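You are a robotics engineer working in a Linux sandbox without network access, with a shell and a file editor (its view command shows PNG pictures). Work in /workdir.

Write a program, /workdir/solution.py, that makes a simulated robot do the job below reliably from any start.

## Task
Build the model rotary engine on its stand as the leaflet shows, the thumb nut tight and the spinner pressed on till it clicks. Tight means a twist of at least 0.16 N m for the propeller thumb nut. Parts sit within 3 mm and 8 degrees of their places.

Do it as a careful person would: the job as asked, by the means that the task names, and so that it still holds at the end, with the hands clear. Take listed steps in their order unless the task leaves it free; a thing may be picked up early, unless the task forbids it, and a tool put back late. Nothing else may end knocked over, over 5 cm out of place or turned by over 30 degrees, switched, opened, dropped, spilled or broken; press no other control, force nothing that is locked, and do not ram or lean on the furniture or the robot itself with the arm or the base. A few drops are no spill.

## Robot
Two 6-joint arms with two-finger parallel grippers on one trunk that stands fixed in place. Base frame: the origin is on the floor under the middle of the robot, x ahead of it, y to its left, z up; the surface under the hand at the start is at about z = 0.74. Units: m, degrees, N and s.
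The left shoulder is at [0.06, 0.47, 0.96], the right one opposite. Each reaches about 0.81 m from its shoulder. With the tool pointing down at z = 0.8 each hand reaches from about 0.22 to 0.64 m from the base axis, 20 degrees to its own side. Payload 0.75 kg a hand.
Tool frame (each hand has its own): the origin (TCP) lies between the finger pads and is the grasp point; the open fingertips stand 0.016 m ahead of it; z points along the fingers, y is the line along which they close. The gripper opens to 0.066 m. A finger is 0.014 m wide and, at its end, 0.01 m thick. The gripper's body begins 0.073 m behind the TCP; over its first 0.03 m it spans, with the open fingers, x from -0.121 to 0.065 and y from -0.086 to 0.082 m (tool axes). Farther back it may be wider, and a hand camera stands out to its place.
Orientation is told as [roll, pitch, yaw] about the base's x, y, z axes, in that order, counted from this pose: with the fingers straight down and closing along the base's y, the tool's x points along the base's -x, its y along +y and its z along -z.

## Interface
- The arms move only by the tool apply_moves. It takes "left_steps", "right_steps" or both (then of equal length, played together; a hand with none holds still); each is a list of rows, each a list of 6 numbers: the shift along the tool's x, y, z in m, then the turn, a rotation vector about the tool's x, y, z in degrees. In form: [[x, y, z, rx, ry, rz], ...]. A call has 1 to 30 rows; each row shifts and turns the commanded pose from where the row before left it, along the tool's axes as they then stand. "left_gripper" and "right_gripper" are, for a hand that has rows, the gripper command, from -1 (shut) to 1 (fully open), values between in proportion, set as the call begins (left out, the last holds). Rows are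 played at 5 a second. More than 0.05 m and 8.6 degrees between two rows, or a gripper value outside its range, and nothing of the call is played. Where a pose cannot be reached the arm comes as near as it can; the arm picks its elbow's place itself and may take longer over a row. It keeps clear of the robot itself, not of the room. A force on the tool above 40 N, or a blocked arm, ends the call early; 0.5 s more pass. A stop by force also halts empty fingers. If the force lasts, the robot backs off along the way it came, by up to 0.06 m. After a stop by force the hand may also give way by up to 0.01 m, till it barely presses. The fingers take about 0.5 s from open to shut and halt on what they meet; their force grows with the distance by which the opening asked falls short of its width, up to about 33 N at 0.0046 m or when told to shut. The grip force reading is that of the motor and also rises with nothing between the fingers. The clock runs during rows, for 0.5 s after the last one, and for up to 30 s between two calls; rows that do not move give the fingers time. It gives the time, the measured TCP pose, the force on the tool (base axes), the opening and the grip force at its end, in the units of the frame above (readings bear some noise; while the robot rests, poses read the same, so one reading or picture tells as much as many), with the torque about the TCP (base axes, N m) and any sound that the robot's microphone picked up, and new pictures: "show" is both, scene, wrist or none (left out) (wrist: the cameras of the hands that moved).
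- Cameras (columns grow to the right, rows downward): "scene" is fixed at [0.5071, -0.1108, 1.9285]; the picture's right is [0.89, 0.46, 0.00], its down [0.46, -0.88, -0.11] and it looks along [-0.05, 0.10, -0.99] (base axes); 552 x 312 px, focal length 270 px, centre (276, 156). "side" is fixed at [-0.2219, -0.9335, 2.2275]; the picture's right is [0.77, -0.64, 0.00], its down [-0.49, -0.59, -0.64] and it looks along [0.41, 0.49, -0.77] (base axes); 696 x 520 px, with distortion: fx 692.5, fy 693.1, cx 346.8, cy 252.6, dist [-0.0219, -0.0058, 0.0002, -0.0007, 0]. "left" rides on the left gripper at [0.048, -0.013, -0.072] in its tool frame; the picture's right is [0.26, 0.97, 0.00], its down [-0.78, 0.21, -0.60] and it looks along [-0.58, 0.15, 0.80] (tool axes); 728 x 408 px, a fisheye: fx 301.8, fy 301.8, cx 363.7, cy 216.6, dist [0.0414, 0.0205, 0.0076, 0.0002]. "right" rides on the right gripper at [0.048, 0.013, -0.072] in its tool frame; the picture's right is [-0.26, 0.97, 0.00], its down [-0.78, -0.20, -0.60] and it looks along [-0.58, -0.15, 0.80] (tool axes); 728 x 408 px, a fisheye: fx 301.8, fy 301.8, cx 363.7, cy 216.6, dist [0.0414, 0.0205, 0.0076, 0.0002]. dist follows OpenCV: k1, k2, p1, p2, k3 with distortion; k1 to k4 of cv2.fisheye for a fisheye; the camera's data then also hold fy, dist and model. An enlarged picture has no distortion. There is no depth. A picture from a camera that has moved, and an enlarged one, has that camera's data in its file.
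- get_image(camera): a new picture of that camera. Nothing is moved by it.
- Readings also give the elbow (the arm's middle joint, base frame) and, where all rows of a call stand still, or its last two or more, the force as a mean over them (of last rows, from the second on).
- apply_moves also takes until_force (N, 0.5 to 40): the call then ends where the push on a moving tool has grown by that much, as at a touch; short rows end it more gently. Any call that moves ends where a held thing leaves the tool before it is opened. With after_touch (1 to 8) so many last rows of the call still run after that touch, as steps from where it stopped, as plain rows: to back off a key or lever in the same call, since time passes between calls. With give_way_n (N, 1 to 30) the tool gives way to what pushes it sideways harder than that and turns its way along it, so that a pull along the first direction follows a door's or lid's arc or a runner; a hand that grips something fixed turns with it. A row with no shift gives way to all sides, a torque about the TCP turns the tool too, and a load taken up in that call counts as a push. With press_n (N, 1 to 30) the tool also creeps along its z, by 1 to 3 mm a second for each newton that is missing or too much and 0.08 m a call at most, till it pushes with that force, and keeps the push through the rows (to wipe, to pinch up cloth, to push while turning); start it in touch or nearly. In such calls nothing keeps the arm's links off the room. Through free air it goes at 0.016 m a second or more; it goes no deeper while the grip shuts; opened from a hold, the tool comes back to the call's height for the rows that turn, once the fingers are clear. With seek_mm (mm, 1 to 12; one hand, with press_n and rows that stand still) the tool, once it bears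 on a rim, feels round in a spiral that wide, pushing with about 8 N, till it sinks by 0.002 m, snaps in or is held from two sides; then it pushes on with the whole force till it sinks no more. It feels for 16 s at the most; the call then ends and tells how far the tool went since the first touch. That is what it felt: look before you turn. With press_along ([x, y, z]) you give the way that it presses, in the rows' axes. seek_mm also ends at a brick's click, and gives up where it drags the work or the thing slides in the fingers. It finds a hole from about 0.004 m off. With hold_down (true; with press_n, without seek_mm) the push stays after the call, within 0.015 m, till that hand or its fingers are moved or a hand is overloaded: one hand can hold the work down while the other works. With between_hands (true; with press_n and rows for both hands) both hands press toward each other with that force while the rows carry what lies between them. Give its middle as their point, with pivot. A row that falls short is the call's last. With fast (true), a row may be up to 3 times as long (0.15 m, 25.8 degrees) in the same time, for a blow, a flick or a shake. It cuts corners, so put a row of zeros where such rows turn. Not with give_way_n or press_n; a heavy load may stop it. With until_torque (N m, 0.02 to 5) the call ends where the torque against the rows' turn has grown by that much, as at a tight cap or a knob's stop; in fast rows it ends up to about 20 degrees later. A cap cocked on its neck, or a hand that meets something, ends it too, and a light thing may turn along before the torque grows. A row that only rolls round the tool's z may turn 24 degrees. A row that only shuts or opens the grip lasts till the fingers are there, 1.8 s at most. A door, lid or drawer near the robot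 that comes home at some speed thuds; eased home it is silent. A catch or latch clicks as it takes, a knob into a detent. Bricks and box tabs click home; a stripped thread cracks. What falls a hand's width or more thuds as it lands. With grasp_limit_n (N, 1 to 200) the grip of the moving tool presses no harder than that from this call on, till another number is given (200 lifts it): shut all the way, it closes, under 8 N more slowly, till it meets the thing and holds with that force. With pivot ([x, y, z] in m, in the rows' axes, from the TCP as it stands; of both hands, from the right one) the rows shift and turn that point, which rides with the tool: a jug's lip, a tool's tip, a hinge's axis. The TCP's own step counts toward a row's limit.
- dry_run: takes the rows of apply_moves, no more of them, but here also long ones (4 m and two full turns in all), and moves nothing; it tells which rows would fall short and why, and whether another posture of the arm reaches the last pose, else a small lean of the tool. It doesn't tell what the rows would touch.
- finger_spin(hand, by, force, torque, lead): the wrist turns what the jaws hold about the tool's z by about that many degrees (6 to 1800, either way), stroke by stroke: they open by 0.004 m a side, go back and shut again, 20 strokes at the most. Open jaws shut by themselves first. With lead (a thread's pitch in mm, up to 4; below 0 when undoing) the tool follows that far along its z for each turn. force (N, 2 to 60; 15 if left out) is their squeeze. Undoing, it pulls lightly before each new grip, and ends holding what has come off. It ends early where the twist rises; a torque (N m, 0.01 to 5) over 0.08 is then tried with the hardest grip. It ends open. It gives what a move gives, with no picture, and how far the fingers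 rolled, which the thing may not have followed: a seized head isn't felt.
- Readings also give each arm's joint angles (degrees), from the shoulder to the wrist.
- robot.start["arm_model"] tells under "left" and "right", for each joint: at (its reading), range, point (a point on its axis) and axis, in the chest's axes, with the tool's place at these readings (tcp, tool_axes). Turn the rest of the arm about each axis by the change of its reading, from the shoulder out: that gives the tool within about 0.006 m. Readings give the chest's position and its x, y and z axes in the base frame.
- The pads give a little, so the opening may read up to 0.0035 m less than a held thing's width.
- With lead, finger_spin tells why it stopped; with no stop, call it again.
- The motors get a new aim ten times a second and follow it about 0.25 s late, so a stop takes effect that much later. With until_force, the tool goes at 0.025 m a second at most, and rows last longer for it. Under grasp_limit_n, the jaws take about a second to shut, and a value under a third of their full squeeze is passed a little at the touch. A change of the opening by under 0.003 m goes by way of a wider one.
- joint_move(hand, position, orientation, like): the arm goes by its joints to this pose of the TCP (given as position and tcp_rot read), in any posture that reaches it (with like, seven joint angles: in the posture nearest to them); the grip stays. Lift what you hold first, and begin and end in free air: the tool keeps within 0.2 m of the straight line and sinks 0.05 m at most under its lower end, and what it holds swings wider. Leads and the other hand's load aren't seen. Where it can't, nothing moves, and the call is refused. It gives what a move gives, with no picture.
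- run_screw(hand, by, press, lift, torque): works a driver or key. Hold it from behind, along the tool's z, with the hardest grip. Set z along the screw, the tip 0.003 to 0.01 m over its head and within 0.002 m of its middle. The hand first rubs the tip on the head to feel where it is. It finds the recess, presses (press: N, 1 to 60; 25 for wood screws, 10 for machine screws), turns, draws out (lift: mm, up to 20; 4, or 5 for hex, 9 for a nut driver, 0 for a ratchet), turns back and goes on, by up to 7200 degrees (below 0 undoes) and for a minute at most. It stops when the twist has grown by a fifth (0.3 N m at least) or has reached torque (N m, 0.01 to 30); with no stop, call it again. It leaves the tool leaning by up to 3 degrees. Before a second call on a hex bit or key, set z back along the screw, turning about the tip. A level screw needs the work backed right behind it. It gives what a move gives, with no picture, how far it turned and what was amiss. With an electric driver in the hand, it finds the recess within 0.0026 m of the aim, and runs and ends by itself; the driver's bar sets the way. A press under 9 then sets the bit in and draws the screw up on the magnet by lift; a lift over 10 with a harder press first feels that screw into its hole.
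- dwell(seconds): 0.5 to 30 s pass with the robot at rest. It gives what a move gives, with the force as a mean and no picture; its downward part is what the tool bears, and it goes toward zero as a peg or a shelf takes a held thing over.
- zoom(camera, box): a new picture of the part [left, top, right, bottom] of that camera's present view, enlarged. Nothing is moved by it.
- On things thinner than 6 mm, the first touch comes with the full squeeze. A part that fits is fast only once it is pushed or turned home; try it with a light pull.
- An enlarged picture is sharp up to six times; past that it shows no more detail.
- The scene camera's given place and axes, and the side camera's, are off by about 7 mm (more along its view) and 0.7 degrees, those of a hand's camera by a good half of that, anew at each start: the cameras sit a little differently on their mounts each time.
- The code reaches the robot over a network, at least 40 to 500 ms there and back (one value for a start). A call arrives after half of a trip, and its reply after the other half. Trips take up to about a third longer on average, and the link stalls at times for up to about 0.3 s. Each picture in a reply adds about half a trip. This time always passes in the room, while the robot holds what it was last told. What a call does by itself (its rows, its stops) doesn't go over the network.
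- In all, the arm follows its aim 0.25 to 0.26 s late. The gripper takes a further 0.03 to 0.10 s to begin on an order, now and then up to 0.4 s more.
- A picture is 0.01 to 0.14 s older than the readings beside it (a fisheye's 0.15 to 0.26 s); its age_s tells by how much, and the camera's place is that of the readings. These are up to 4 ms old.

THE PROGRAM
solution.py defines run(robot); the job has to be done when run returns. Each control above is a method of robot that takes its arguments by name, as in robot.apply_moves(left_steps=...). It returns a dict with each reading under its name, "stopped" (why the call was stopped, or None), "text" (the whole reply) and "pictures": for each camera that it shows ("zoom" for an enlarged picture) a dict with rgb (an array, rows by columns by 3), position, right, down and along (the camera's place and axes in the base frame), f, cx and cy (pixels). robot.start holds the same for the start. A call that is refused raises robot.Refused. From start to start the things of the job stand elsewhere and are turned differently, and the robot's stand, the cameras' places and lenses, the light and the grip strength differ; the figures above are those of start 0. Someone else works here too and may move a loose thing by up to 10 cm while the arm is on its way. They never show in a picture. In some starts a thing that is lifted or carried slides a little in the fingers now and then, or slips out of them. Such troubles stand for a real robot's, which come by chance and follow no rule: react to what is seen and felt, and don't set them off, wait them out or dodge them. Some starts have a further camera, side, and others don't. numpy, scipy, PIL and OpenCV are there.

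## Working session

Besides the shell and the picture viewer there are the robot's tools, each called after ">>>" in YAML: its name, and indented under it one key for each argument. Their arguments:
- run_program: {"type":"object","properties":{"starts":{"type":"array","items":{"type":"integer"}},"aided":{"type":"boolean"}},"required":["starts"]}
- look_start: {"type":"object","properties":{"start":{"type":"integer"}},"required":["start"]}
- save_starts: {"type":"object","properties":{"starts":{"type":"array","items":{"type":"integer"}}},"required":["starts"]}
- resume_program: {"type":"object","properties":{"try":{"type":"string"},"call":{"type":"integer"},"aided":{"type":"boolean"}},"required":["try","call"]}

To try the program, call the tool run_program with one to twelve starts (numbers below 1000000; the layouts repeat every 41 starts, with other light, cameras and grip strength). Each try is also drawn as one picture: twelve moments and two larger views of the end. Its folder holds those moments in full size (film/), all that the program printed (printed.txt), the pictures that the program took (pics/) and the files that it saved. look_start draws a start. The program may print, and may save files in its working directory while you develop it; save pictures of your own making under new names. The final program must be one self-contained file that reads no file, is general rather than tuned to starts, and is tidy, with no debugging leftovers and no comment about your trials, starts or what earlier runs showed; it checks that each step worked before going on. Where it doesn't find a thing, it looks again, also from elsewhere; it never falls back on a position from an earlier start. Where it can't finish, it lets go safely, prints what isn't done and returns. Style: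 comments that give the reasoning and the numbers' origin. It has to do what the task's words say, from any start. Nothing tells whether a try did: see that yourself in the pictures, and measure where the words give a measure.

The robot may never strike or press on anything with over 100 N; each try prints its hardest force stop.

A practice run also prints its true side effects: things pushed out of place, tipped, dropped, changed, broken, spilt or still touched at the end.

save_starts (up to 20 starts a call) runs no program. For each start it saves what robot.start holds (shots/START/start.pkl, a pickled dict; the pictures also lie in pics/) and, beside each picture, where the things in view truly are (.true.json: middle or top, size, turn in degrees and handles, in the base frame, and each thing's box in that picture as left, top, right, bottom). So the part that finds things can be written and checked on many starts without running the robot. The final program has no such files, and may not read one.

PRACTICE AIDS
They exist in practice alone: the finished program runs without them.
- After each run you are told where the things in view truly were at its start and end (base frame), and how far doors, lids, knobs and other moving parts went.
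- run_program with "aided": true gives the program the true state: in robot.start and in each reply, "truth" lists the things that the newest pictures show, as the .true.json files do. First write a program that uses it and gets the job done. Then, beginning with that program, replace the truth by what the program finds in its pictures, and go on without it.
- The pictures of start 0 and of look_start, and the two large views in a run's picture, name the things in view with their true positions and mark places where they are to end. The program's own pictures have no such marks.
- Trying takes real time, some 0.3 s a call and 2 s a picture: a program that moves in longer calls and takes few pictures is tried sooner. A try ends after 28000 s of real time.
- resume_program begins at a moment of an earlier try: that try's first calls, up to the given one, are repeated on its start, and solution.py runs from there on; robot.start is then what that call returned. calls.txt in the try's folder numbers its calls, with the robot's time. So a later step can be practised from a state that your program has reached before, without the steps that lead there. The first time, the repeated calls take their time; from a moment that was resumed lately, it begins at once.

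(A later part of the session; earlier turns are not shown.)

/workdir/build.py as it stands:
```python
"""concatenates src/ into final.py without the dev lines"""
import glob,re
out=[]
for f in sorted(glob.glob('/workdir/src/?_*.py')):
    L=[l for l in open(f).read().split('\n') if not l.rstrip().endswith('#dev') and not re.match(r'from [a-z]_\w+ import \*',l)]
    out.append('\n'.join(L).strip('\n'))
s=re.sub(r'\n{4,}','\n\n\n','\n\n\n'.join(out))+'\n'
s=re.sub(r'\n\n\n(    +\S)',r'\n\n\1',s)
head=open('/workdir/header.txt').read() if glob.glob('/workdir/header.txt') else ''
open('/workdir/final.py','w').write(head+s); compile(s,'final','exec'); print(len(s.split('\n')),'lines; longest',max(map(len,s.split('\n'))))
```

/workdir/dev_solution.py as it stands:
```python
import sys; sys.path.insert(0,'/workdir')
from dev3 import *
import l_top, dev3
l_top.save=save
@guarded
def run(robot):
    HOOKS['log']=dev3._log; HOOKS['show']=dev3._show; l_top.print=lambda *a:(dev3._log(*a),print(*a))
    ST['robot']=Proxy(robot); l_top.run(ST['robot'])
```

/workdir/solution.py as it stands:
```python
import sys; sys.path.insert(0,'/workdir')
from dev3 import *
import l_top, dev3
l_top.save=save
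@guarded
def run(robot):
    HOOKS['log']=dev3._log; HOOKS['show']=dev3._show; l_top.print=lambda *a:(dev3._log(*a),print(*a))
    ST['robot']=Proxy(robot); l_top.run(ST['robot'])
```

```bash
cd /workdir && cp dev_solution.py solution.py && python3 build.py && python3 -c "
import solution" && cp -r src src_034
```

```text
3143 lines; longest 152
```

>>> run_program:
  starts: [533,537,540,545,547,552,554,563]

```text
start 533: the program ran to its end; ended at 3558 s after 2189 calls; force stops 0; side effects: none; picture: runs/034_start533/film.png
truly, at the start (base frame, m): mounting ring middle [0.612, 0.283, 0.755], turned -115.0 degrees; intake pipe ring middle [0.572, 0.431, 0.757], turned 117.0 degrees; crankcase middle [0.469, -0.242, 0.759], turned -31.0 degrees; finned cylinder middle [0.501, 0.292, 0.763], turned -153.0 degrees; finned cylinder middle [0.421, 0.149, 0.763], turned -177.0 degrees; finned cylinder middle [0.321, 0.322, 0.763], turned 128.0 degrees; finned cylinder middle [0.534, 0.226, 0.763], turned 93.0 degrees; finned cylinder middle [0.598, 0.108, 0.763], turned 78.0 degrees; finned cylinder middle [0.598, 0.032, 0.763], turned -89.0 degrees; finned cylinder middle [0.403, 0.419, 0.763], turned -7.0 degrees; finned cylinder middle [0.303, 0.194, 0.763], turned 7.0 degrees; finned cylinder middle [0.504, 0.158, 0.763], turned -66.0 degrees; crankcase cover middle [0.466, -0.094, 0.754], turned 168.0 degrees; push rod ring middle [0.65, -0.318, 0.756], turned 156.0 degrees; propeller boss middle [0.411, -0.42, 0.75], turned -43.0 degrees; wooden propeller middle [0.342, 0.025, 0.765], turned -90.0 degrees
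truly, at the end (base frame, m): mounting ring middle [0.506, 0.024, 0.781], turned -124.0 degrees; intake pipe ring middle [0.504, 0.025, 0.795], turned 151.0 degrees; crankcase middle [0.505, 0.025, 0.813], turned -89.0 degrees; finned cylinder middle [0.454, 0.014, 0.818], turned -169.0 degrees; finned cylinder middle [0.54, -0.015, 0.818], turned -49.0 degrees; finned cylinder middle [0.55, 0.051, 0.818], turned 31.0 degrees; finned cylinder middle [0.46, 0.049, 0.818], turned 151.0 degrees; finned cylinder middle [0.487, 0.073, 0.818], turned 111.0 degrees; finned cylinder middle [0.473, -0.016, 0.818], turned -129.0 degrees; finned cylinder middle [0.522, 0.073, 0.818], turned 71.0 degrees; finned cylinder middle [0.557, 0.016, 0.818], turned -9.0 degrees; finned cylinder middle [0.507, -0.028, 0.818], turned -89.0 degrees; crankcase cover middle [0.506, 0.023, 0.828], turned 150.0 degrees; push rod ring middle [0.503, 0.025, 0.84], turned 149.0 degrees; propeller boss middle [0.505, 0.024, 0.852], turned 96.0 degrees; wooden propeller middle [0.505, 0.024, 0.864], turned 156.0 degrees
The engine is built.

start 537: the program ran to its end; ended at 3568 s after 2245 calls; force stops 1, the hardest at 40 N; side effects: rotary plate is still touched; picture: runs/034_start537/film.png
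truly, at the start (base frame, m): mounting ring middle [0.439, 0.454, 0.755], turned 132.0 degrees; intake pipe ring middle [0.653, 0.446, 0.757], turned 103.0 degrees; crankcase middle [0.585, -0.049, 0.759], turned -90.0 degrees; finned cylinder middle [0.382, 0.383, 0.763], turned -175.0 degrees; finned cylinder middle [0.326, 0.264, 0.763], turned -177.0 degrees; finned cylinder middle [0.373, 0.11, 0.763], turned 93.0 degrees; finned cylinder middle [0.44, 0.582, 0.754], turned 1.0 degrees; finned cylinder middle [0.46, 0.242, 0.763], turned -69.0 degrees; finned cylinder middle [0.308, 0.376, 0.763], turned -144.0 degrees; finned cylinder middle [0.333, 0.527, 0.763], turned -99.0 degrees; finned cylinder middle [0.454, 0.341, 0.763], turned 18.0 degrees; finned cylinder middle [0.511, 0.572, 0.76], turned 95.0 degrees; crankcase cover middle [0.485, -0.054, 0.754], turned -90.0 degrees; push rod ring middle [0.582, -0.292, 0.756], turned -122.0 degrees; propeller boss middle [0.333, -0.171, 0.754], turned 87.0 degrees; wooden propeller middle [0.394, -0.091, 0.756], turned -89.0 degrees
truly, at the end (base frame, m): mounting ring middle [0.504, 0.126, 0.781], turned 111.0 degrees; intake pipe ring middle [0.506, 0.127, 0.795], turned 30.0 degrees; finned cylinder middle [0.556, 0.117, 0.818], turned -9.0 degrees; finned cylinder middle [0.454, 0.115, 0.818], turned -169.0 degrees; finned cylinder middle [0.472, 0.085, 0.818], turned -129.0 degrees; finned cylinder middle [0.549, 0.153, 0.818], turned 31.0 degrees; finned cylinder middle [0.459, 0.15, 0.818], turned 151.0 degrees; finned cylinder middle [0.522, 0.175, 0.818], turned 71.0 degrees; finned cylinder middle [0.54, 0.086, 0.818], turned -49.0 degrees; finned cylinder middle [0.506, 0.073, 0.818],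 turned -89.0 degrees; finned cylinder middle [0.486, 0.174, 0.818], turned 111.0 degrees; crankcase cover middle [0.505, 0.127, 0.828], turned -91.0 degrees; push rod ring middle [0.505, 0.123, 0.84], turned -90.0 degrees; propeller boss middle [0.505, 0.125, 0.852], turned 88.0 degrees; wooden propeller middle [0.505, 0.125, 0.864], turned -39.0 degrees; hub washer middle [0.495, -0.198, 0.787], turned 169.0 degrees
ide + '_steps': rows[first:first + 30]}, **options))
                ~~~~~~~~~~~~~~~~~~~~~~^^^^^^^^^^^^^^^^^^^^^^^^^^^^^^^^^^^^^^^^^^^^^^^^^^^^^^^^^^^^^
  File "/workdir/dev3.py", line 16, in g
    if time.time()-T0>LIMIT[0]: raise TimeUp()
                                ^^^^^^^^^^^^^^
dev3.TimeUp

start 540: the program ran to its end; ended at 2331 s after 1772 calls; force stops 5, the hardest at 44 N; side effects: none; picture: runs/034_start540/film.png
truly, at the start (base frame, m): mounting ring middle [0.62, 0.222, 0.755], turned -90.0 degrees; intake pipe ring middle [0.588, 0.405, 0.757], turned 35.0 degrees; crankcase middle [0.585, -0.149, 0.759], turned -90.0 degrees; finned cylinder middle [0.434, 0.479, 0.754], turned 7.0 degrees; finned cylinder middle [0.341, 0.437, 0.763], turned -103.0 degrees; finned cylinder middle [0.35, 0.255, 0.763], turned 34.0 degrees; finned cylinder middle [0.38, 0.414, 0.763], turned -90.0 degrees; finned cylinder middle [0.522, 0.168, 0.763], turned 154.0 degrees; finned cylinder middle [0.351, 0.156, 0.763], turned -56.0 degrees; finned cylinder middle [0.297, 0.403, 0.763], turned 97.0 degrees; finned cylinder middle [0.51, 0.258, 0.763], turned 8.0 degrees; finned cylinder middle [0.381, 0.024, 0.763], turned 79.0 degrees; crankcase cover middle [0.444, -0.138, 0.754], turned -81.0 degrees; push rod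 ring middle [0.636, -0.325, 0.756], turned 170.0 degrees; propeller boss middle [0.42, -0.25, 0.754], turned -90.0 degrees; wooden propeller middle [0.31, -0.046, 0.756], turned 88.0 degrees
truly, at the end (base frame, m): mounting ring middle [0.505, 0.024, 0.781], turned -100.0 degrees; intake pipe ring middle [0.505, 0.024, 0.795], turned -90.0 degrees; crankcase middle [0.505, 0.027, 0.813], turned -90.0 degrees; finned cylinder middle [0.488, 0.075, 0.818], turned 109.0 degrees; finned cylinder middle [0.46, 0.052, 0.818], turned 150.0 degrees; finned cylinder middle [0.505, -0.026, 0.818], turned -90.0 degrees; finned cylinder middle [0.454, 0.017, 0.818], turned -170.0 degrees; finned cylinder middle [0.471, -0.014, 0.818], turned -130.0 degrees; finned cylinder middle [0.538, -0.014, 0.818], turned -50.0 degrees; finned cylinder middle [0.55, 0.051, 0.818], turned 30.0 degrees; finned cylinder middle [0.523, 0.075, 0.818], turned 70.0 degrees; finned cylinder middle [0.556, 0.016, 0.818], turned -10.0 degrees; crankcase cover middle [0.446, -0.035, 0.78], turned -39.0 degrees; push rod ring middle [0.636, -0.325, 0.756], turned 170.0 degrees; propeller boss middle [0.42, -0.25, 0.754], turned -90.0 degrees; wooden propeller middle [0.31, -0.046, 0.756], turned 88.0 degrees
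Stopped, because the crankcase cover is nowhere to be seen. Not done: crankcase cover, push rod ring, propeller boss, propeller, washer, thumb nut, spinner.

start 545: the program ran to its end; ended at 3590 s after 2207 calls; force stops 0; side effects: none; picture: runs/034_start545/film.png
truly, at the start (base frame, m): mounting ring middle [0.433, 0.237, 0.755], turned -155.0 degrees; intake pipe ring middle [0.563, 0.419, 0.757], turned 3.0 degrees; crankcase middle [0.55, 0.005, 0.759], turned 171.0 degrees; finned cylinder middle [0.44, 0.504, 0.763], turned -134.0 degrees; finned cylinder middle [0.526, 0.236, 0.763], turned -133.0 degrees; finned cylinder middle [0.272, 0.382, 0.753], turned 99.0 degrees; finned cylinder middle [0.343, 0.596, 0.754], turned 9.0 degrees; finned cylinder middle [0.338, 0.492, 0.763], turned -71.0 degrees; finned cylinder middle [0.298, 0.212, 0.763], turned -100.0 degrees; finned cylinder middle [0.418, 0.576, 0.754], turned 1.0 degrees; finned cylinder middle [0.454, 0.304, 0.763], turned -170.0 degrees; finned cylinder middle [0.437, 0.356, 0.763], turned 8.0 degrees; crankcase cover middle [0.377, -0.073, 0.754], turned -70.0 degrees; push rod ring middle [0.654, -0.229, 0.756], turned 64.0 degrees; propeller boss middle [0.507, -0.09, 0.754], turned -5.0 degrees; wooden propeller middle [0.342, 0.125, 0.765], turned -90.0 degrees
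truly, at the end (base frame, m): mounting ring middle [0.504, 0.126, 0.781], turned 44.0 degrees; intake pipe ring middle [0.506, 0.126, 0.795], turned 31.0 degrees; crankcase middle [0.505, 0.125, 0.813], turned 152.0 degrees; finned cylinder middle [0.506, 0.073, 0.818], turned -88.0 degrees; finned cylinder middle [0.458, 0.15, 0.818], turned 152.0 degrees; finned cylinder middle [0.556, 0.118, 0.818], turned -8.0 degrees; finned cylinder middle [0.521, 0.175, 0.818], turned 72.0 degrees; finned cylinder middle [0.485, 0.174, 0.818], turned 112.0 degrees; finned cylinder middle [0.539, 0.087, 0.818], turned -48.0 degrees; finned cylinder middle [0.549, 0.153, 0.818], turned 32.0 degrees; finned cylinder middle [0.472, 0.084, 0.818], turned -128.0 degrees; finned cylinder middle [0.454, 0.115, 0.818], turned -168.0 degrees; crankcase cover middle [0.504, 0.126, 0.828], turned -89.0 degrees; push rod ring middle [0.504, 0.124, 0.84], turned -90.0 degrees; propeller boss middle [0.504, 0.125, 0.852], turned 75.0 degrees; wooden propeller middle [0.504, 0.126, 0.864], turned -80.0 degrees
Stopped, because the washer is nowhere to be seen. Not done: washer, thumb nut, spinner.

start 547: the program ran to its end; ended at 3093 s after 2196 calls; force stops 0; side effects: none; picture: runs/034_start547/film.png
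truly, at the start (base frame, m): mounting ring middle [0.557, 0.143, 0.755], turned -85.0 degrees; intake pipe ring middle [0.616, 0.387, 0.757], turned -80.0 degrees; crankcase middle [0.585, -0.149, 0.759], turned -90.0 degrees; finned cylinder middle [0.409, 0.154, 0.763], turned 155.0 degrees; finned cylinder middle [0.452, 0.488, 0.753], turned -40.0 degrees; finned cylinder middle [0.526, 0.227, 0.763], turned 114.0 degrees; finned cylinder middle [0.311, 0.315, 0.763], turned 118.0 degrees; finned cylinder middle [0.479, 0.362, 0.763], turned 22.0 degrees; finned cylinder middle [0.602, 0.215, 0.763], turned -27.0 degrees; finned cylinder middle [0.312, 0.487, 0.754], turned -146.0 degrees; finned cylinder middle [0.329, 0.414, 0.763], turned -75.0 degrees; finned cylinder middle [0.476, 0.219, 0.763], turned -92.0 degrees; crankcase cover middle [0.486, -0.102, 0.754], turned 165.0 degrees; push rod ring middle [0.594, -0.333, 0.756], turned 166.0 degrees; propeller boss middle [0.42, -0.413, 0.751], turned 130.0 degrees; wooden propeller middle [0.342, 0.025, 0.765], turned -90.0 degrees
truly, at the end (base frame, m): mounting ring middle [0.506, 0.025, 0.781], turned -84.0 degrees; intake pipe ring middle [0.503, 0.026, 0.795], turned 149.0 degrees; crankcase middle [0.505, 0.026, 0.813], turned -91.0 degrees; finned cylinder middle [0.556, 0.015, 0.818], turned -11.0 degrees; finned cylinder middle [0.487, 0.074, 0.818], turned 109.0 degrees; finned cylinder middle [0.471, -0.015, 0.818], turned -131.0 degrees; finned cylinder middle [0.504, -0.027, 0.818], turned -91.0 degrees; finned cylinder middle [0.46, 0.052, 0.818], turned 149.0 degrees; finned cylinder middle [0.523, 0.073, 0.818], turned 69.0 degrees; finned cylinder middle [0.55, 0.05, 0.818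], turned 29.0 degrees; finned cylinder middle [0.453, 0.016, 0.818], turned -171.0 degrees; finned cylinder middle [0.537, -0.016, 0.818], turned -51.0 degrees; crankcase cover middle [0.505, 0.024, 0.828], turned 149.0 degrees; push rod ring middle [0.505, 0.023, 0.84], turned -91.0 degrees; propeller boss middle [0.504, 0.025, 0.852], turned -90.0 degrees; wooden propeller middle [0.505, 0.025, 0.864], turned 171.0 degrees
The engine is built.

start 552: the program ran to its end; ended at 3181 s after 2094 calls; force stops 0; side effects: none; picture: runs/034_start552/film.png
truly, at the start (base frame, m): mounting ring middle [0.605, 0.399, 0.755], turned 18.0 degrees; intake pipe ring middle [0.564, 0.571, 0.757], turned -118.0 degrees; crankcase middle [0.589, 0.042, 0.759], turned 67.0 degrees; finned cylinder middle [0.327, 0.591, 0.763], turned 117.0 degrees; finned cylinder middle [0.371, 0.384, 0.763], turned 9.0 degrees; finned cylinder middle [0.484, 0.376, 0.763], turned 134.0 degrees; finned cylinder middle [0.366, 0.476, 0.763], turned -161.0 degrees; finned cylinder middle [0.294, 0.461, 0.763], turned -109.0 degrees; finned cylinder middle [0.521, 0.286, 0.763], turned -38.0 degrees; finned cylinder middle [0.423, 0.587, 0.763], turned -2.0 degrees; finned cylinder middle [0.619, 0.278, 0.763], turned -109.0 degrees; finned cylinder middle [0.4, 0.325, 0.763], turned -130.0 degrees; crankcase cover middle [0.419, -0.012, 0.754], turned -85.0 degrees; push rod ring middle [0.615, -0.198, 0.756], turned 120.0 degrees; propeller boss middle [0.342, 0.0, 0.754], turned 76.0 degrees; wooden propeller middle [0.342, 0.175, 0.765], turned -90.0 degrees
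truly, at the end (base frame, m): mounting ring middle [0.505, 0.176, 0.781], turned -14.0 degrees; intake pipe ring middle [0.506, 0.176, 0.795], turned 30.0 degrees; crankcase middle [0.504, 0.175, 0.813], turned 31.0 degrees; finned cylinder middle [0.556, 0.168, 0.818], turned -9.0 degrees; finned cylinder middle [0.521, 0.225, 0.818], turned 71.0 degrees; finned cylinder middle [0.506, 0.123, 0.818], turned -89.0 degrees; finned cylinder middle [0.549, 0.203, 0.818], turned 31.0 degrees; finned cylinder middle [0.472, 0.135, 0.818], turned -129.0 degrees; finned cylinder middle [0.486, 0.224, 0.818], turned 111.0 degrees; finned cylinder middle [0.459, 0.2, 0.818], turned 151.0 degrees; finned cylinder middle [0.454, 0.165, 0.818], turned -169.0 degrees; finned cylinder middle [0.539, 0.137, 0.818], turned -49.0 degrees; crankcase cover middle [0.505, 0.176, 0.828], turned -90.0 degrees; push rod ring middle [0.503, 0.177, 0.84], turned 150.0 degrees; propeller boss middle [0.505, 0.176, 0.852], turned -134.0 degrees; wooden propeller middle [0.505, 0.176, 0.864], turned -50.0 degrees
The engine is built.

start 554: the program ran to its end; ended at 3119 s after 2262 calls; force stops 0; side effects: none; picture: runs/034_start554/film.png
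truly, at the start (base frame, m): mounting ring middle [0.614, 0.08, 0.755], turned 172.0 degrees; intake pipe ring middle [0.567, 0.429, 0.757], turned 105.0 degrees; crankcase middle [0.543, -0.165, 0.759], turned -167.0 degrees; finned cylinder middle [0.298, 0.24, 0.763], turned -68.0 degrees; finned cylinder middle [0.434, 0.286, 0.763], turned -3.0 degrees; finned cylinder middle [0.424, 0.161, 0.763], turned 55.0 degrees; finned cylinder middle [0.3, 0.391, 0.763], turned -25.0 degrees; finned cylinder middle [0.36, 0.176, 0.763], turned -174.0 degrees; finned cylinder middle [0.393, 0.477, 0.753], turned -180.0 degrees; finned cylinder middle [0.57, 0.163, 0.763], turned -28.0 degrees; finned cylinder middle [0.489, 0.155, 0.763], turned 150.0 degrees; finned cylinder middle [0.572, 0.232, 0.763], turned -60.0 degrees; crankcase cover middle [0.435, -0.174, 0.754], turned -69.0 degrees; push rod ring middle [0.628, -0.328, 0.756], turned -84.0 degrees; propeller boss middle [0.332, -0.379, 0.754], turned -17.0 degrees; wooden propeller middle [0.404, -0.218, 0.758], turned -68.0 degrees
truly, at the end (base frame, m): mounting ring middle [0.505, 0.025, 0.781], turned 153.0 degrees; intake pipe ring middle [0.504, 0.026, 0.795], turned 150.0 degrees; crankcase middle [0.506, 0.024, 0.813], turned 152.0 degrees; finned cylinder middle [0.506, -0.027, 0.818], turned -88.0 degrees; finned cylinder middle [0.454, 0.014, 0.818], turned -168.0 degrees; finned cylinder middle [0.54, -0.014, 0.818], turned -48.0 degrees; finned cylinder middle [0.549, 0.052, 0.818], turned 32.0 degrees; finned cylinder middle [0.557, 0.017, 0.818], turned -8.0 degrees; finned cylinder middle [0.486, 0.073, 0.818], turned 112.0 degrees; finned cylinder middle [0.521, 0.074, 0.818],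 turned 72.0 degrees; finned cylinder middle [0.473, -0.016, 0.818], turned -128.0 degrees; finned cylinder middle [0.459, 0.049, 0.818], turned 152.0 degrees; crankcase cover middle [0.506, 0.024, 0.828], turned 151.0 degrees; push rod ring middle [0.505, 0.023, 0.84], turned -91.0 degrees; propeller boss middle [0.506, 0.025, 0.852], turned -78.0 degrees; wooden propeller middle [0.505, 0.025, 0.864], turned -169.0 degrees
Stopped, because the washer is nowhere to be seen. Not done: washer, thumb nut, spinner.

start 563: the program ran to its end; ended at 3931 s after 2476 calls; force stops 0; side effects: rotary nut is still touched; picture: runs/034_start563/film.png
truly, at the start (base frame, m): mounting ring middle [0.588, 0.116, 0.755], turned 23.0 degrees; intake pipe ring middle [0.558, 0.298, 0.757], turned -90.0 degrees; crankcase middle [0.59, -0.146, 0.759], turned -7.0 degrees; finned cylinder middle [0.482, 0.186, 0.763], turned -5.0 degrees; finned cylinder middle [0.506, 0.419, 0.754], turned -3.0 degrees; finned cylinder middle [0.37, 0.173, 0.763], turned 41.0 degrees; finned cylinder middle [0.388, 0.393, 0.763], turned 21.0 degrees; finned cylinder middle [0.328, 0.262, 0.763], turned 41.0 degrees; finned cylinder middle [0.291, 0.431, 0.758], turned -71.0 degrees; finned cylinder middle [0.469, 0.086, 0.763], turned 117.0 degrees; finned cylinder middle [0.37, 0.442, 0.754], turned -179.0 degrees; finned cylinder middle [0.417, -0.054, 0.763], turned 91.0 degrees; crankcase cover middle [0.442, -0.161, 0.754], turned -134.0 degrees; push rod ring middle [0.538, -0.315, 0.756], turned -2.0 degrees; propeller boss middle [0.332, -0.393, 0.754], turned 145.0 degrees; wooden propeller middle [0.342, -0.025, 0.765], turned -90.0 degrees
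truly, at the end (base frame, m): mounting ring middle [0.505, -0.025, 0.781], turned 24.0 degrees; intake pipe ring middle [0.502, -0.025, 0.795], turned 151.0 degrees; crankcase middle [0.503, -0.026, 0.813], turned 31.0 degrees; finned cylinder middle [0.453, -0.036, 0.818], turned -169.0 degrees; finned cylinder middle [0.486, 0.023, 0.818], turned 111.0 degrees; finned cylinder middle [0.505, -0.078, 0.818], turned -89.0 degrees; finned cylinder middle [0.458, -0.001, 0.818], turned 151.0 degrees; finned cylinder middle [0.471, -0.066, 0.818], turned -129.0 degrees; finned cylinder middle [0.549, 0.002, 0.818], turned 31.0 degrees; finned cylinder middle [0.538, -0.065, 0.818], turned -49.0 degrees; finned cylinder middle [0.521, 0.024, 0.818], turned 71.0 degrees; finned cylinder middle [0.556, -0.034, 0.818], turned -9.0 degrees; crankcase cover middle [0.505, -0.026, 0.828], turned 151.0 degrees; push rod ring middle [0.502, -0.024, 0.84], turned 148.0 degrees; propeller boss middle [0.504, -0.025, 0.852], turned -94.0 degrees; wooden propeller middle [0.504, -0.025, 0.864], turned 21.0 degrees
ide + '_steps': rows[first:first + 30]}, **options))
                ~~~~~~~~~~~~~~~~~~~~~~^^^^^^^^^^^^^^^^^^^^^^^^^^^^^^^^^^^^^^^^^^^^^^^^^^^^^^^^^^^^^
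  File "/workdir/dev3.py", line 16, in g
    if time.time()-T0>LIMIT[0]: raise TimeUp()
                                ^^^^^^^^^^^^^^
dev3.TimeUp
```

```bash
cd /workdir; cat lg.sh; for s in 533 537 540 545 547 552 554 563; do echo "=== $s"; ./lg.sh "034*$s" 0 'TROUBLE|STEP|!!' | grep -v "click\|snap" | awk '{ if ($2=="STEP") printf "%s:%s%s ", $1,substr($3,1,4),substr($4,1,4); else print "\n   "$0 }' | cut -c1-400; echo; done
```

```text
#!/bin/bash
# lg.sh run maxlevel [grep]
for d in $(ls -d /workdir/runs/$1); do echo "## $d"; awk -F'|' -v m=${2:-0} '!/^[0-9]\|/ || $1<=m' $d/log.txt | sed 's/^[0-9]|//; s/  */ /g; s/\[ /[/g; s/ \]/]/g' | grep -E "${3:-.}"; done
=== 533

   ## /workdir/runs/034_start533
42|82:roomroun 171|326:mounring 249|433:intapipe 331|558:cran 423|688:cyli1 535|861:cyli2 666|1069:cyli3 790|1270:cyli4 918|1510:cyli5 1034|1706:cyli6 1104|1823:cyli7 1182|1938:cyli8 
   1198|1967 TROUBLE the cylinder has been moved

   1230|2020 TROUBLE the cylinder has been moved
1362|2215:cyli9 1434|2326:crancove 1514|2439:pushrod 1588|2549:propboss 1662|2660:prop 1733|2774:wash 1807|2884:thumnut 2106|3428:spin 

=== 537

   ## /workdir/runs/034_start537
42|70:roomroun 85|156:mounring 163|262:intapipe 318|433:cran 405|531:cyli1 472|640:cyli2 543|754:cyli3 624|873:cyli4 688|953:cyli5 753|1024:cyli6 821|1113:cyli7 891|1202:cyli8 962|1288:cyli9 1029|1388:crancove 1103|1478:pushrod 1218|1643:propboss 1293|1739:prop 1362|1830:wash 
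   1669|2458 TROUBLE no grasp brings the washer to its place

   2007|3147 TROUBLE no grasp brings the washer to its place

   2179|3444 !! [] stopped in row 1 (right hand): the force on the tool passed its limit at 40 N (the readings are from after the stop); the commanded pose is now the measured one

=== 540

   ## /workdir/runs/034_start540
42|69:roomroun 42|69:mounring 115|181:intapipe 189|273:cran 277|369:cyli1 425|563:cyli2 536|718:cyli3 653|885:cyli4 775|1060:cyli5 884|1207:cyli6 
   900|1234 TROUBLE the cylinder has been moved
1088|1447:cyli7 1157|1531:cyli8 1225|1614:cyli9 1315|1720:crancove 
   1346|1762 !! [] stopped in row 1 (right hand): the force on the tool passed its limit at 40 N (the readings are from after the stop); the commanded pose is now the measured one

   1347|1763 !! [] stopped in row 1 (right hand): the force on the tool passed its limit at 42 N (the readings are from after the stop); the commanded pose is now the measured one

   1348|1764 !! [] stopped in row 1 (right hand): the force on the tool passed its limit at 44 N (the readings are from after the stop); the commanded pose is now the measured one

   1349|1766 TROUBLE the crankcase cover slipped out of the fingers

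   1388|1816 !! [] stopped in row 1 (right hand): the force on the tool passed its limit at 42 N (the readings are from after the stop); the commanded pose is now the measured one

   1389|1818 !! [] stopped in row 1 (right hand): the force on the tool passed its limit at 40 N (the readings are from after the stop); the commanded pose is now the measured one

   1390|1820 TROUBLE the crankcase cover slipped out of the fingers

   1436|1879 !! [] stopped in row 9 (right hand): the held thing left the tool; the commanded pose is now the measured one

   1436|1879 TROUBLE the crankcase cover slipped out of the fingers

   1483|1940 TROUBLE the crankcase cover slipped out of the fingers

   1532|2001 !! [] stopped in row 8 (right hand): the held thing left the tool; the commanded pose is now the measured one

   1532|2001 TROUBLE the crankcase cover slipped out of the fingers

   1605|2111 TROUBLE the crankcase cover is nowhere to be seen

   1660|2182 TROUBLE the crankcase cover is nowhere to be seen

   1715|2253 TROUBLE the crankcase cover is nowhere to be seen

   1770|2323 TROUBLE the crankcase cover is nowhere to be seen

=== 545

   ## /workdir/runs/034_start545
42|83:roomroun 83|182:mounring 
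   109|234 !! [] stopped in row 6 (left hand): the held thing left the tool; the commanded pose is now the measured one

   109|234 TROUBLE the mounting ring slipped out of the fingers
196|372:intapipe 284|512:cran 377|650:cyli1 533|935:cyli2 665|1174:cyli3 743|1291:cyli4 850|1441:cyli5 920|1549:cyli6 
   936|1585 TROUBLE the cylinder has been moved
1027|1719:cyli7 
   1052|1763 TROUBLE the fingers do not get down beside the cylinder
1159|1924:cyli8 1237|2041:cyli9 1314|2170:crancove 1416|2323:pushrod 1542|2526:propboss 1620|2645:prop 1700|2764:wash 
   1752|2849 TROUBLE the washer is nowhere to be seen

   1810|2941 TROUBLE the washer is nowhere to be seen

   1868|3036 TROUBLE the washer is nowhere to be seen

   1924|3128 TROUBLE the washer is nowhere to be seen

   1980|3219 TROUBLE the washer is nowhere to be seen

   2037|3310 TROUBLE the washer is nowhere to be seen

   2093|3402 TROUBLE the washer is nowhere to be seen

   2149|3493 TROUBLE the washer is nowhere to be seen

   2205|3581 TROUBLE the washer is nowhere to be seen

=== 547

   ## /workdir/runs/034_start547
42|74:roomroun 42|74:mounring 117|194:intapipe 204|309:cran 290|410:cyli1 397|569:cyli2 519|756:cyli3 653|952:cyli4 770|1129:cyli5 
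   893|1315 TROUBLE the cylinder has shifted too far in the fingers
1011|1464:cyli6 1077|1554:cyli7 1158|1664:cyli8 1236|1763:cyli9 1362|1924:crancove 1442|2027:pushrod 1522|2131:propboss 1594|2227:prop 1665|2325:wash 1734|2415:thumnut 
   2099|2966 !! [] stopped in row 3 (left hand): the torque grew by the amount asked; the commanded pose is now the measured one
2119|2985:spin 

=== 552

   ## /workdir/runs/034_start552
46|80:roomroun 138|241:mounring 219|351:intapipe 303|477:cran 386|595:cyli1 
   462|703 TROUBLE the cylinder has shifted too far in the fingers
563|850:cyli2 636|958:cyli3 723|1092:cyli4 809|1221:cyli5 879|1333:cyli6 950|1441:cyli7 1027|1561:cyli8 1105|1673:cyli9 1183|1779:crancove 1262|1892:pushrod 1382|2064:propboss 1459|2174:prop 1533|2276:wash 1647|2469:thumnut 2013|3053:spin 

=== 554

   ## /workdir/runs/034_start554
42|74:roomroun 
   58|124 TROUBLE the spinner has been moved
123|210:mounring 237|336:intapipe 374|507:cran 450|603:cyli1 568|769:cyli2 694|957:cyli3 809|1120:cyli4 935|1283:cyli5 1056|1443:cyli6 1129|1536:cyli7 1200|1636:cyli8 1304|1793:cyli9 1419|1958:crancove 
   1444|1999 TROUBLE the crankcase cover slipped out of the fingers
1548|2138:pushrod 1620|2236:propboss 1700|2338:prop 1774|2438:wash 
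   1816|2506 TROUBLE the washer is nowhere to be seen

   1872|2584 TROUBLE the washer is nowhere to be seen

   1928|2659 TROUBLE the washer is nowhere to be seen

   1983|2733 TROUBLE the washer is nowhere to be seen

   2039|2808 TROUBLE the washer is nowhere to be seen

   2094|2883 TROUBLE the washer is nowhere to be seen

   2150|2960 TROUBLE the washer is nowhere to be seen

   2205|3037 TROUBLE the washer is nowhere to be seen

   2260|3111 TROUBLE the washer is nowhere to be seen

=== 563

   ## /workdir/runs/034_start563
43|83:roomroun 88|188:mounring 166|296:intapipe 260|434:cran 362|574:cyli1 481|773:cyli2 
   497|809 TROUBLE the cylinder has been moved
659|1055:cyli3 790|1248:cyli4 964|1531:cyli5 1122|1780:cyli6 1249|1989:cyli7 1407|2238:cyli8 1480|2356:cyli9 1612|2555:crancove 
   1646|2612 !! [] stopped in row 8 (right hand): the held thing left the tool; the commanded pose is now the measured one

   1646|2612 TROUBLE the crankcase cover slipped out of the fingers

   1689|2671 !! [] stopped in row 6 (right hand): the held thing left the tool; the commanded pose is now the measured one

   1689|2671 TROUBLE the crankcase cover slipped out of the fingers
1794|2823:pushrod 1871|2943:propboss 1940|3052:prop 2081|3248:wash 2158|3364:thumnut 
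```

```bash
cd /workdir && ./lg.sh '034*545' 2 | awk -F'|' '$1>=1700 && $1<=1760' | cut -c1-200 | head -50; ./lg.sh '034*545' 1 'washer|pedestal' | head -5;  ./lg.sh '034*554' 1 'washer|pedestal' | head -5; ./lg.sh '034*554' 2 | awk -F'|' '$1>=1774 && $1<=1800' | cut -c1-200 | head -30; sed -n 175,370p src/g_find.py
```

```text
1700|2764 slid [-0.6 0.44 -0.05] 0.74 next 0.64
1700|2764 align right [-0.53 0.44 0.02] share 0.59
1700|2764 slid [-0.76 0.3 -0.67] 0.82 next 0.63
1700|2764 align left [-0.53 0.18 -0.88] share 0.81
1700|2764 slid [0. 0. -0.33] 0.73 next 0.54
1700|2764 slid [0. 0. -1.67] 0.36 next 0.32
1700|2764 slid [0. 0. -2.33] 0.31 next 0.30
1700|2764 slid [0. 0. -3.] 0.25 next 0.24
1700|2764 slid [0. 0. -0.33] 0.29 next 0.24
1700|2764 slid [0. 0. -1.33] 0.23 next 0.21
1700|2764 slid [0. 0. -3.] 0.21 next 0.21
1700|2764 slid [0. 0. -3.] 0.20 next 0.19
1700|2764 placed [-0.11 0.18 -0.11 -0.14 -0.26 0.42] [0.57 0.61]
1700|2764 pic 318 placed
1700|2764 pic 319 placed
1700|2764 == checkpoint propeller 1700 cpu 512 rss 338
1700|2764 STEP washer
1709|2780 pic 320 scan
1712|2784 pic 321 scan
1715|2787 pic 322 scan
1718|2791 pic 323 scan
1721|2795 pic 324 scan
1725|2801 pic 325 scan
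1728|2806 pic 326 scan
1731|2813 pic 327 scan
1734|2818 pic 328 scan
1737|2823 pic 329 scan
1740|2828 pic 330 scan
1743|2834 pic 331 scan
1746|2839 pic 332 scan
1749|2844 pic 333 scan
1752|2849 pic 334 scan
1752|2849 TROUBLE the washer is nowhere to be seen
1759|2860 bearings left True [0.01 0. -0.04 -0. -0. 0.] [0.02 0.1 0.17 -0. -0.02 0.03]
1759|2860 pic 335 bearings
## /workdir/runs/034_start545
1700|2764 STEP washer
1752|2849 TROUBLE the washer is nowhere to be seen
1810|2941 TROUBLE the washer is nowhere to be seen
1868|3036 TROUBLE the washer is nowhere to be seen
## /workdir/runs/034_start554
42|74 pedestal [342.2 20.25 -0.39] yaw 0 tilt 0 merit 0.66
42|74 pedestal [358.43 -111.03 -0.97] yaw 0 tilt 0 merit 0.32
1774|2438 STEP washer
1816|2506 TROUBLE the washer is nowhere to be seen
1774|2438 slid [-0.22 -0.3 -0.65] 0.80 next 0.66
1774|2438 align right [0.37 -0.03 -0.63] share 0.80
1774|2438 slid [-0.66 -0.49 0.57] 0.66 next 0.59
1774|2438 align left [-0.35 -1.22 0.46] share 0.59
1774|2438 slid [0. 0. -0.67] 0.72 next 0.48
1774|2438 slid [0. 0. -2.33] 0.26 next 0.24
1774|2438 slid [0. 0. -0.33] 0.24 next 0.24
1774|2438 slid [0. 0. 3.] 0.18 next 0.17
1774|2438 slid [0. 0. -0.67] 0.21 next 0.20
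1774|2438 slid [0. 0. 2.] 0.20 next 0.20
1774|2438 slid [0. 0. 3.] 0.17 next 0.16
1774|2438 slid [0. 0. -3.] 0.16 next 0.14
1774|2438 placed [-0.07 0.29 -0.42 -0.06 0.07 0.14] [0.64 0.61]
1774|2438 pic 345 placed
1774|2438 pic 346 placed
1774|2438 == checkpoint propeller 1774 cpu 483 rss 313
1774|2438 STEP washer
1778|2450 pic 347 scan
1780|2452 pic 348 scan
1782|2454 pic 349 scan
1784|2456 pic 350 scan
1786|2458 pic 351 scan
1789|2463 pic 352 scan
1792|2467 pic 353 scan
1795|2473 pic 354 scan
1798|2478 pic 355 scan
        x, y = np.mgrid[(slice(-int(radius) - 8, int(radius) + 9),) * 2]
        r, angle = np.hypot(x, y), 2 * np.arctan2(y, x)

        def circle(at):
            band = np.exp(-0.5 * ((r - at) / (0.5 + 0.02 * at)) ** 2)
            return 2 / np.pi * sum(self.mean(e, band * wave(angle)) for e, wave in zip(self.edges, (np.cos, np.sin)))

        inner = {RING: 16.4, STAND: 0, PEG: 0, PEDESTAL: 0}.get(kind, BORE)
        face, colour = (r > inner + bool(inner)) & (r < 0.9 * radius), self.colour(kind.colour)
        score = self.mean(colour, face * 1.0) - 0.7 * self.mean(colour, ((r > radius + 3) & (r < radius + 8)) * 1.0)
        return 0.4 * score + (0.4 * circle(radius) + 0.2 * circle(inner) if inner else 0.6 * circle(radius))

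    def glint_score(self):
        r = np.hypot(*np.mgrid[-13:14, -13:14])
        light = np.log(self.rgb[..., 2].astype(np.float32) + 20)
        return (glint([self.mean(light, (np.abs(r - at) < 2) * 1.0) for at in GLINT_RINGS])
                * cv2.erode(self.valid, np.uint8(r < 12), borderValue=0) * (self.mean(self.colour('steel'), (r < 4) * 1.0) > 0.3))

    def cylinder_score(self):
        """The best score over all directions, and that direction; worked out at half the resolution."""
        x, y = 2 * np.mgrid[-18:19, -18:19]
        grey = cv2.resize(self.colour('grey'), None, fx=0.5, fy=0.5, interpolation=cv2.INTER_AREA)
        angles, scores = np.arange(0, 180, 10) * DEG, []
        for angle in angles:
            along, across = np.abs(x * np.cos(angle) + y * np.sin(angle)), np.abs(y * np.cos(angle) - x * np.sin(angle))
            scores.append(2.4 * self.mean(grey, sum(weight * mask / mask.sum() for weight, mask in (
                (1, (along < 25) & (across < 9)), (-1, (along < 25) & (across > 12) & (across < 17)),
                (-0.4, (along > 29) & (along < 34) & (across < 9))))))
        size = self.valid.shape[::-1]
        return (cv2.resize(np.max(scores, 0), size, interpolation=cv2.INTER_CUBIC),
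                cv2.resize(angles[np.argmax(scores, 0)], size, interpolation=cv2.INTER_NEAREST))

    def peaks(self, kind, least):
        """Likely places of a kind, each as its score, the place of its top's middle, and a direction."""
        score, angle = self.cylinder_score() if kind is CYLINDER else (self.glint_score() if kind is SPINNER else self.round_score(kind), None)
        eye, found = self.view.pose[:3, 3], []
        for i, j in zip(*np.nonzero((score > least) & (score >= cv2.dilate(score, np.ones((15, 15), np.uint8))))):
            ray = np.r_[self.origin + np.array([i, j]) * MM, self.HEIGHT] - eye
            found.append((score[i, j], eye, ray, 0 if angle is None else angle[i, j]))
        return found


class Patch:
    """The part of a view round a cylinder, as votes for and against each pixel's being grey, or brass."""

    def __init__(self, view, point):
        self.view, self.to_camera = view, inv(view.pose)
        p = apply(self.to_camera, point)
        self.zoom = 2.5 * p[2] / MM / view.f        # to 2.5 pixels a millimetre
        self.corner = view.project(p) - 130 / self.zoom
        grid = (self.corner + np.stack(np.meshgrid(*[np.arange(260)] * 2), -1) / self.zoom).astype(np.float32)
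        rgb = cv2.remap(cv2.GaussianBlur(view.rgb, (0, 0), max(0.4 / self.zoom, 0.5)), grid, None, cv2.INTER_LINEAR)
        valid = view.inside(grid) & (self.mask(own_fingers(view).solids, np.eye(4)) == 0)
        grey = np.maximum(np.minimum(3 * likeness(view, rgb, 'grey'), 2), 1.6 * likeness(view, rgb, 'mirrored mat'))
        self.grey = (grey - 1).astype(np.float32) * valid
        self.brass = (2 * likeness(view, rgb, 'brass')).astype(np.float32) * valid

    def mask(self, solids, T):
        mask = np.zeros((260, 260), np.uint8)
        for *_, corners in solids:
            pixels = np.clip((self.view.project(apply(T, corners)) - self.corner) * self.zoom, -2000, 2000)
            cv2.fillConvexPoly(mask, cv2.convexHull(np.int32(pixels * 16)), 1, shift=4)
        return mask

    def score(self, T):
        """About 1 where the cylinder's outline holds just the grey, and its spark plug lies on brass."""
        *body, plug = CYLINDER.sketch.solids
        body, plug = self.mask(body, self.to_camera @ T), self.mask([plug], self.to_camera @ T)
        return (np.sum(self.grey[body > 0]) + 4 * np.sum(self.brass[plug > body])) / (1050 * 2.5 ** 2)

    def merit(self, T):
        """From 0 to 1: grey inside the outline and not round it, and brass at the plug."""
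        *body, plug = CYLINDER.sketch.solids
        body, plug = self.mask(body, self.to_camera @ T), self.mask([plug], self.to_camera @ T)
        near, far = (cv2.dilate(body, np.ones((n, n), np.uint8)) for n in (7, 25))
        if not body.any():
            return 0.0
        brass = np.sum(self.brass[cv2.dilate(plug, np.ones((5, 5), np.uint8)) > 0]) / 100
        return (self.grey[body > 0].mean() - self.grey[far > near].mean()) / 2 * np.clip(0.75 + brass, 0, 1)


RESTING = spread_of([3 * MM, 3 * MM, 0.4 * MM], [0.4 * DEG, 0.4 * DEG, 5 * DEG])
LEANING = spread_of([4 * MM, 4 * MM, 5 * MM], [9 * DEG, 9 * DEG, 5 * DEG])


def best_turn(thing, views, angles, axis=Z, width=1.2 * MM):
    """Turns a thing about one of its axes by the angle at which the pictures show most of it."""
    thing.pose = max((thing.pose @ spun(axis * angle) for angle in angles), key=lambda T: thing.seen(views, T, width))


def climb(score, T, moves, sizes):
    """Tries moves of falling size on a pose for as long as they raise its score."""
    best = score(T)
    for size in sizes:
        for _ in range(8):
            before = best
            for move in moves:
                for way in (size, -size):
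                    trial = move(T, way)
                    value = score(trial)
                    if value > best:
                        best, T = value, trial
                        break
            if best == before:
                break
    return best, T


def fit_cylinder(views, guesses, exact=False):
    """A cylinder by its outline, since its many fins lead the edges astray.

    exact, for close views from two sides, goes on to its lean, its roll, and then all its edges.
    """
    centre = pose(X * 28 * MM)
    patches = [Patch(view, (guesses[0] @ centre)[:3, 3]) for view in views]

    def outline(T):
        return np.mean([patch.score(T) for patch in patches])

    def slide(way):
        return lambda T, by: shifted(T, way(T) * by * MM)

    def swing(axis):
        return lambda T, by: nudged(T @ centre, np.r_[0, 0, 0, axis(T) * by * 2 * DEG]) @ inv(centre)

    def across(T):
        return unit(np.cross(Z, T[:3, 0]))

    def unrolled(T):
        return pose(T[:3, 3], np.column_stack([T[:3, 0], across(T), np.cross(T[:3, 0], across(T))]))

    def refined(T):
        fit = Thing(CYLINDER, T, None)
        for shape, reach in ((CYLINDER_ENDS, 2 * MM), (CYLINDER.shape, 1 * MM)):
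            fit.spread = spread_of(1.5 * MM, [5 * DEG, 3 * DEG, 2 * DEG], fit.pose[:3, :3])
            for view in views:
                fit.measure(view, reach, shape=shape)
        fit.share = fit.seen(views, width=0.6 * MM)
        return fit

    level = [slide(lambda T: T[:3, 0]), slide(across), swing(lambda T: Z)]
    flat = max((climb(outline, T, level, (3, 1)) for T in guesses), key=lambda fit: fit[0])[1]
    thing = Thing(CYLINDER, flat, LEANING)
    if exact:
        _, T = climb(outline, flat, level + [slide(lambda T: unit(T[:3, 3] - views[0].pose[:3, 3])), swing(across)], (3, 1.5, 0.7))
        rolls = [unrolled(T) @ spun(X * angle) for angle in np.arange(-135, 136, 7.5) * DEG]
        fits = [refined(max(rolls, key=lambda T: 3 * outline(T) + thing.seen(views, T, 1 * MM, CYLINDER_ENDS)))]
        if fits[0].share < 0.6:     # a hidden or shiny end may have misled the outline, so the edges get their own try
            seeds = [unrolled(base) @ pose(X * along * MM, turn(X * roll * DEG))
                     for base in (flat, flat @ centre @ spun(Z * np.pi) @ inv(centre), T) for along in range(-12, 13, 2) for roll in range(-90, 91, 45)]
            seeds.sort(key=lambda T: -thing.seen(views, T, 1.5 * MM, CYLINDER_ENDS))
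            fits += [refined(T) for T in seeds[:4]]
        thing = max(fits, key=lambda fit: fit.share)
    thing.share = max(patch.merit(thing.pose) for patch in patches)
    return thing


def identify(kind, views, eye, ray, angle, floors):
    """The best fit of a kind that lies along a ray, either resting level on one of the floors or leaning."""
    height = GLINT_HEIGHT if kind is SPINNER else kind.height
    tops = [eye + ray * (floor + height - eye[2]) / ray[2] for floor in floors]
    if kind is CYLINDER:
        return fit_cylinder(views, [pose(top - 27 * MM * radial(way), turn(Z * way))
                                    for top in tops for way in (angle, angle + np.pi)])
    tries = []
    for top in tops:
        thing = Thing(kind, pose(top - Z * height), RESTING)
        if kind.fold:
            best_turn(thing, views[:2], np.arange(0, 360 / kind.fold, 3) * DEG, width=2 * MM)
        if kind is SPINNER:     # the glint lies to the side of the lamps
            thing.slide_to_fit(views, [()] * len(views), np.array([X, Y]), 8 * MM)
        tries.append(thing.fit(views, (2 if kind is SPINNER else 4) * MM))
    best = max(tries, key=lambda thing: thing.share)
    if kind.fold == 3 and kind is not STAND:        # spokes and slots come every 40 degrees, the holes every 120
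        best_turn(best, views, NINTHS[:3])
    best = Thing(kind, best.pose, RESTING).fit(views, 2 * MM)
    if kind in (STAND, SPINNER, PEG, PEDESTAL):
        return best
    leaning = [Thing(kind, best.pose, LEANING).fit(views, 6 * MM)]
    if max(best.share, leaning[0].share) < 0.68 and best.colour_match(views) > 0.5:
        # It may lie over the mat's edge or on another thing, so other heights along the ray are tried too.
        seeds = [pose(eye + ray * (height + up * MM - eye[2]) / ray[2], turn(way * lean * DEG)) @ pose(-Z * height, best.pose[:3, :3])
                 for lean, ups in ((9, (-6, 0, 6, 12)), (18, (-5, 1, 7, 13, 19)), (30, (-2, 4, 10, 16, 22))) for up in ups
                 for way in radial(heading(best.pose) + np.arange(8) * 45 * DEG)]
        seeds.sort(key=lambda T: -best.seen(views[:2], T, 1.5 * MM))
        leaning += [Thing(kind, T, LEANING).fit(views, 4 * MM) for T in seeds[:4]]
    leaning = max(leaning, key=lambda thing: thing.share)
    return leaning if leaning.share > best.share + 0.05 else best


def best_views(views, point, radius, count=3):
    """The views that show most of a round patch, the steepest and nearest first."""
    rim = point + radius * radial(np.arange(12) * 30 * DEG)
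    shares = [shows(view, rim).mean() * (unit(view.pose[:3, 3] - point)[2] > 0.55) for view in views]
    ranked = sorted(zip(shares, views), key=lambda s: -s[0] + norm(s[1].pose[:3, 3] - point))
    return [view for share, view in ranked if share > 0.8 * max(shares) > 0][:count]
```

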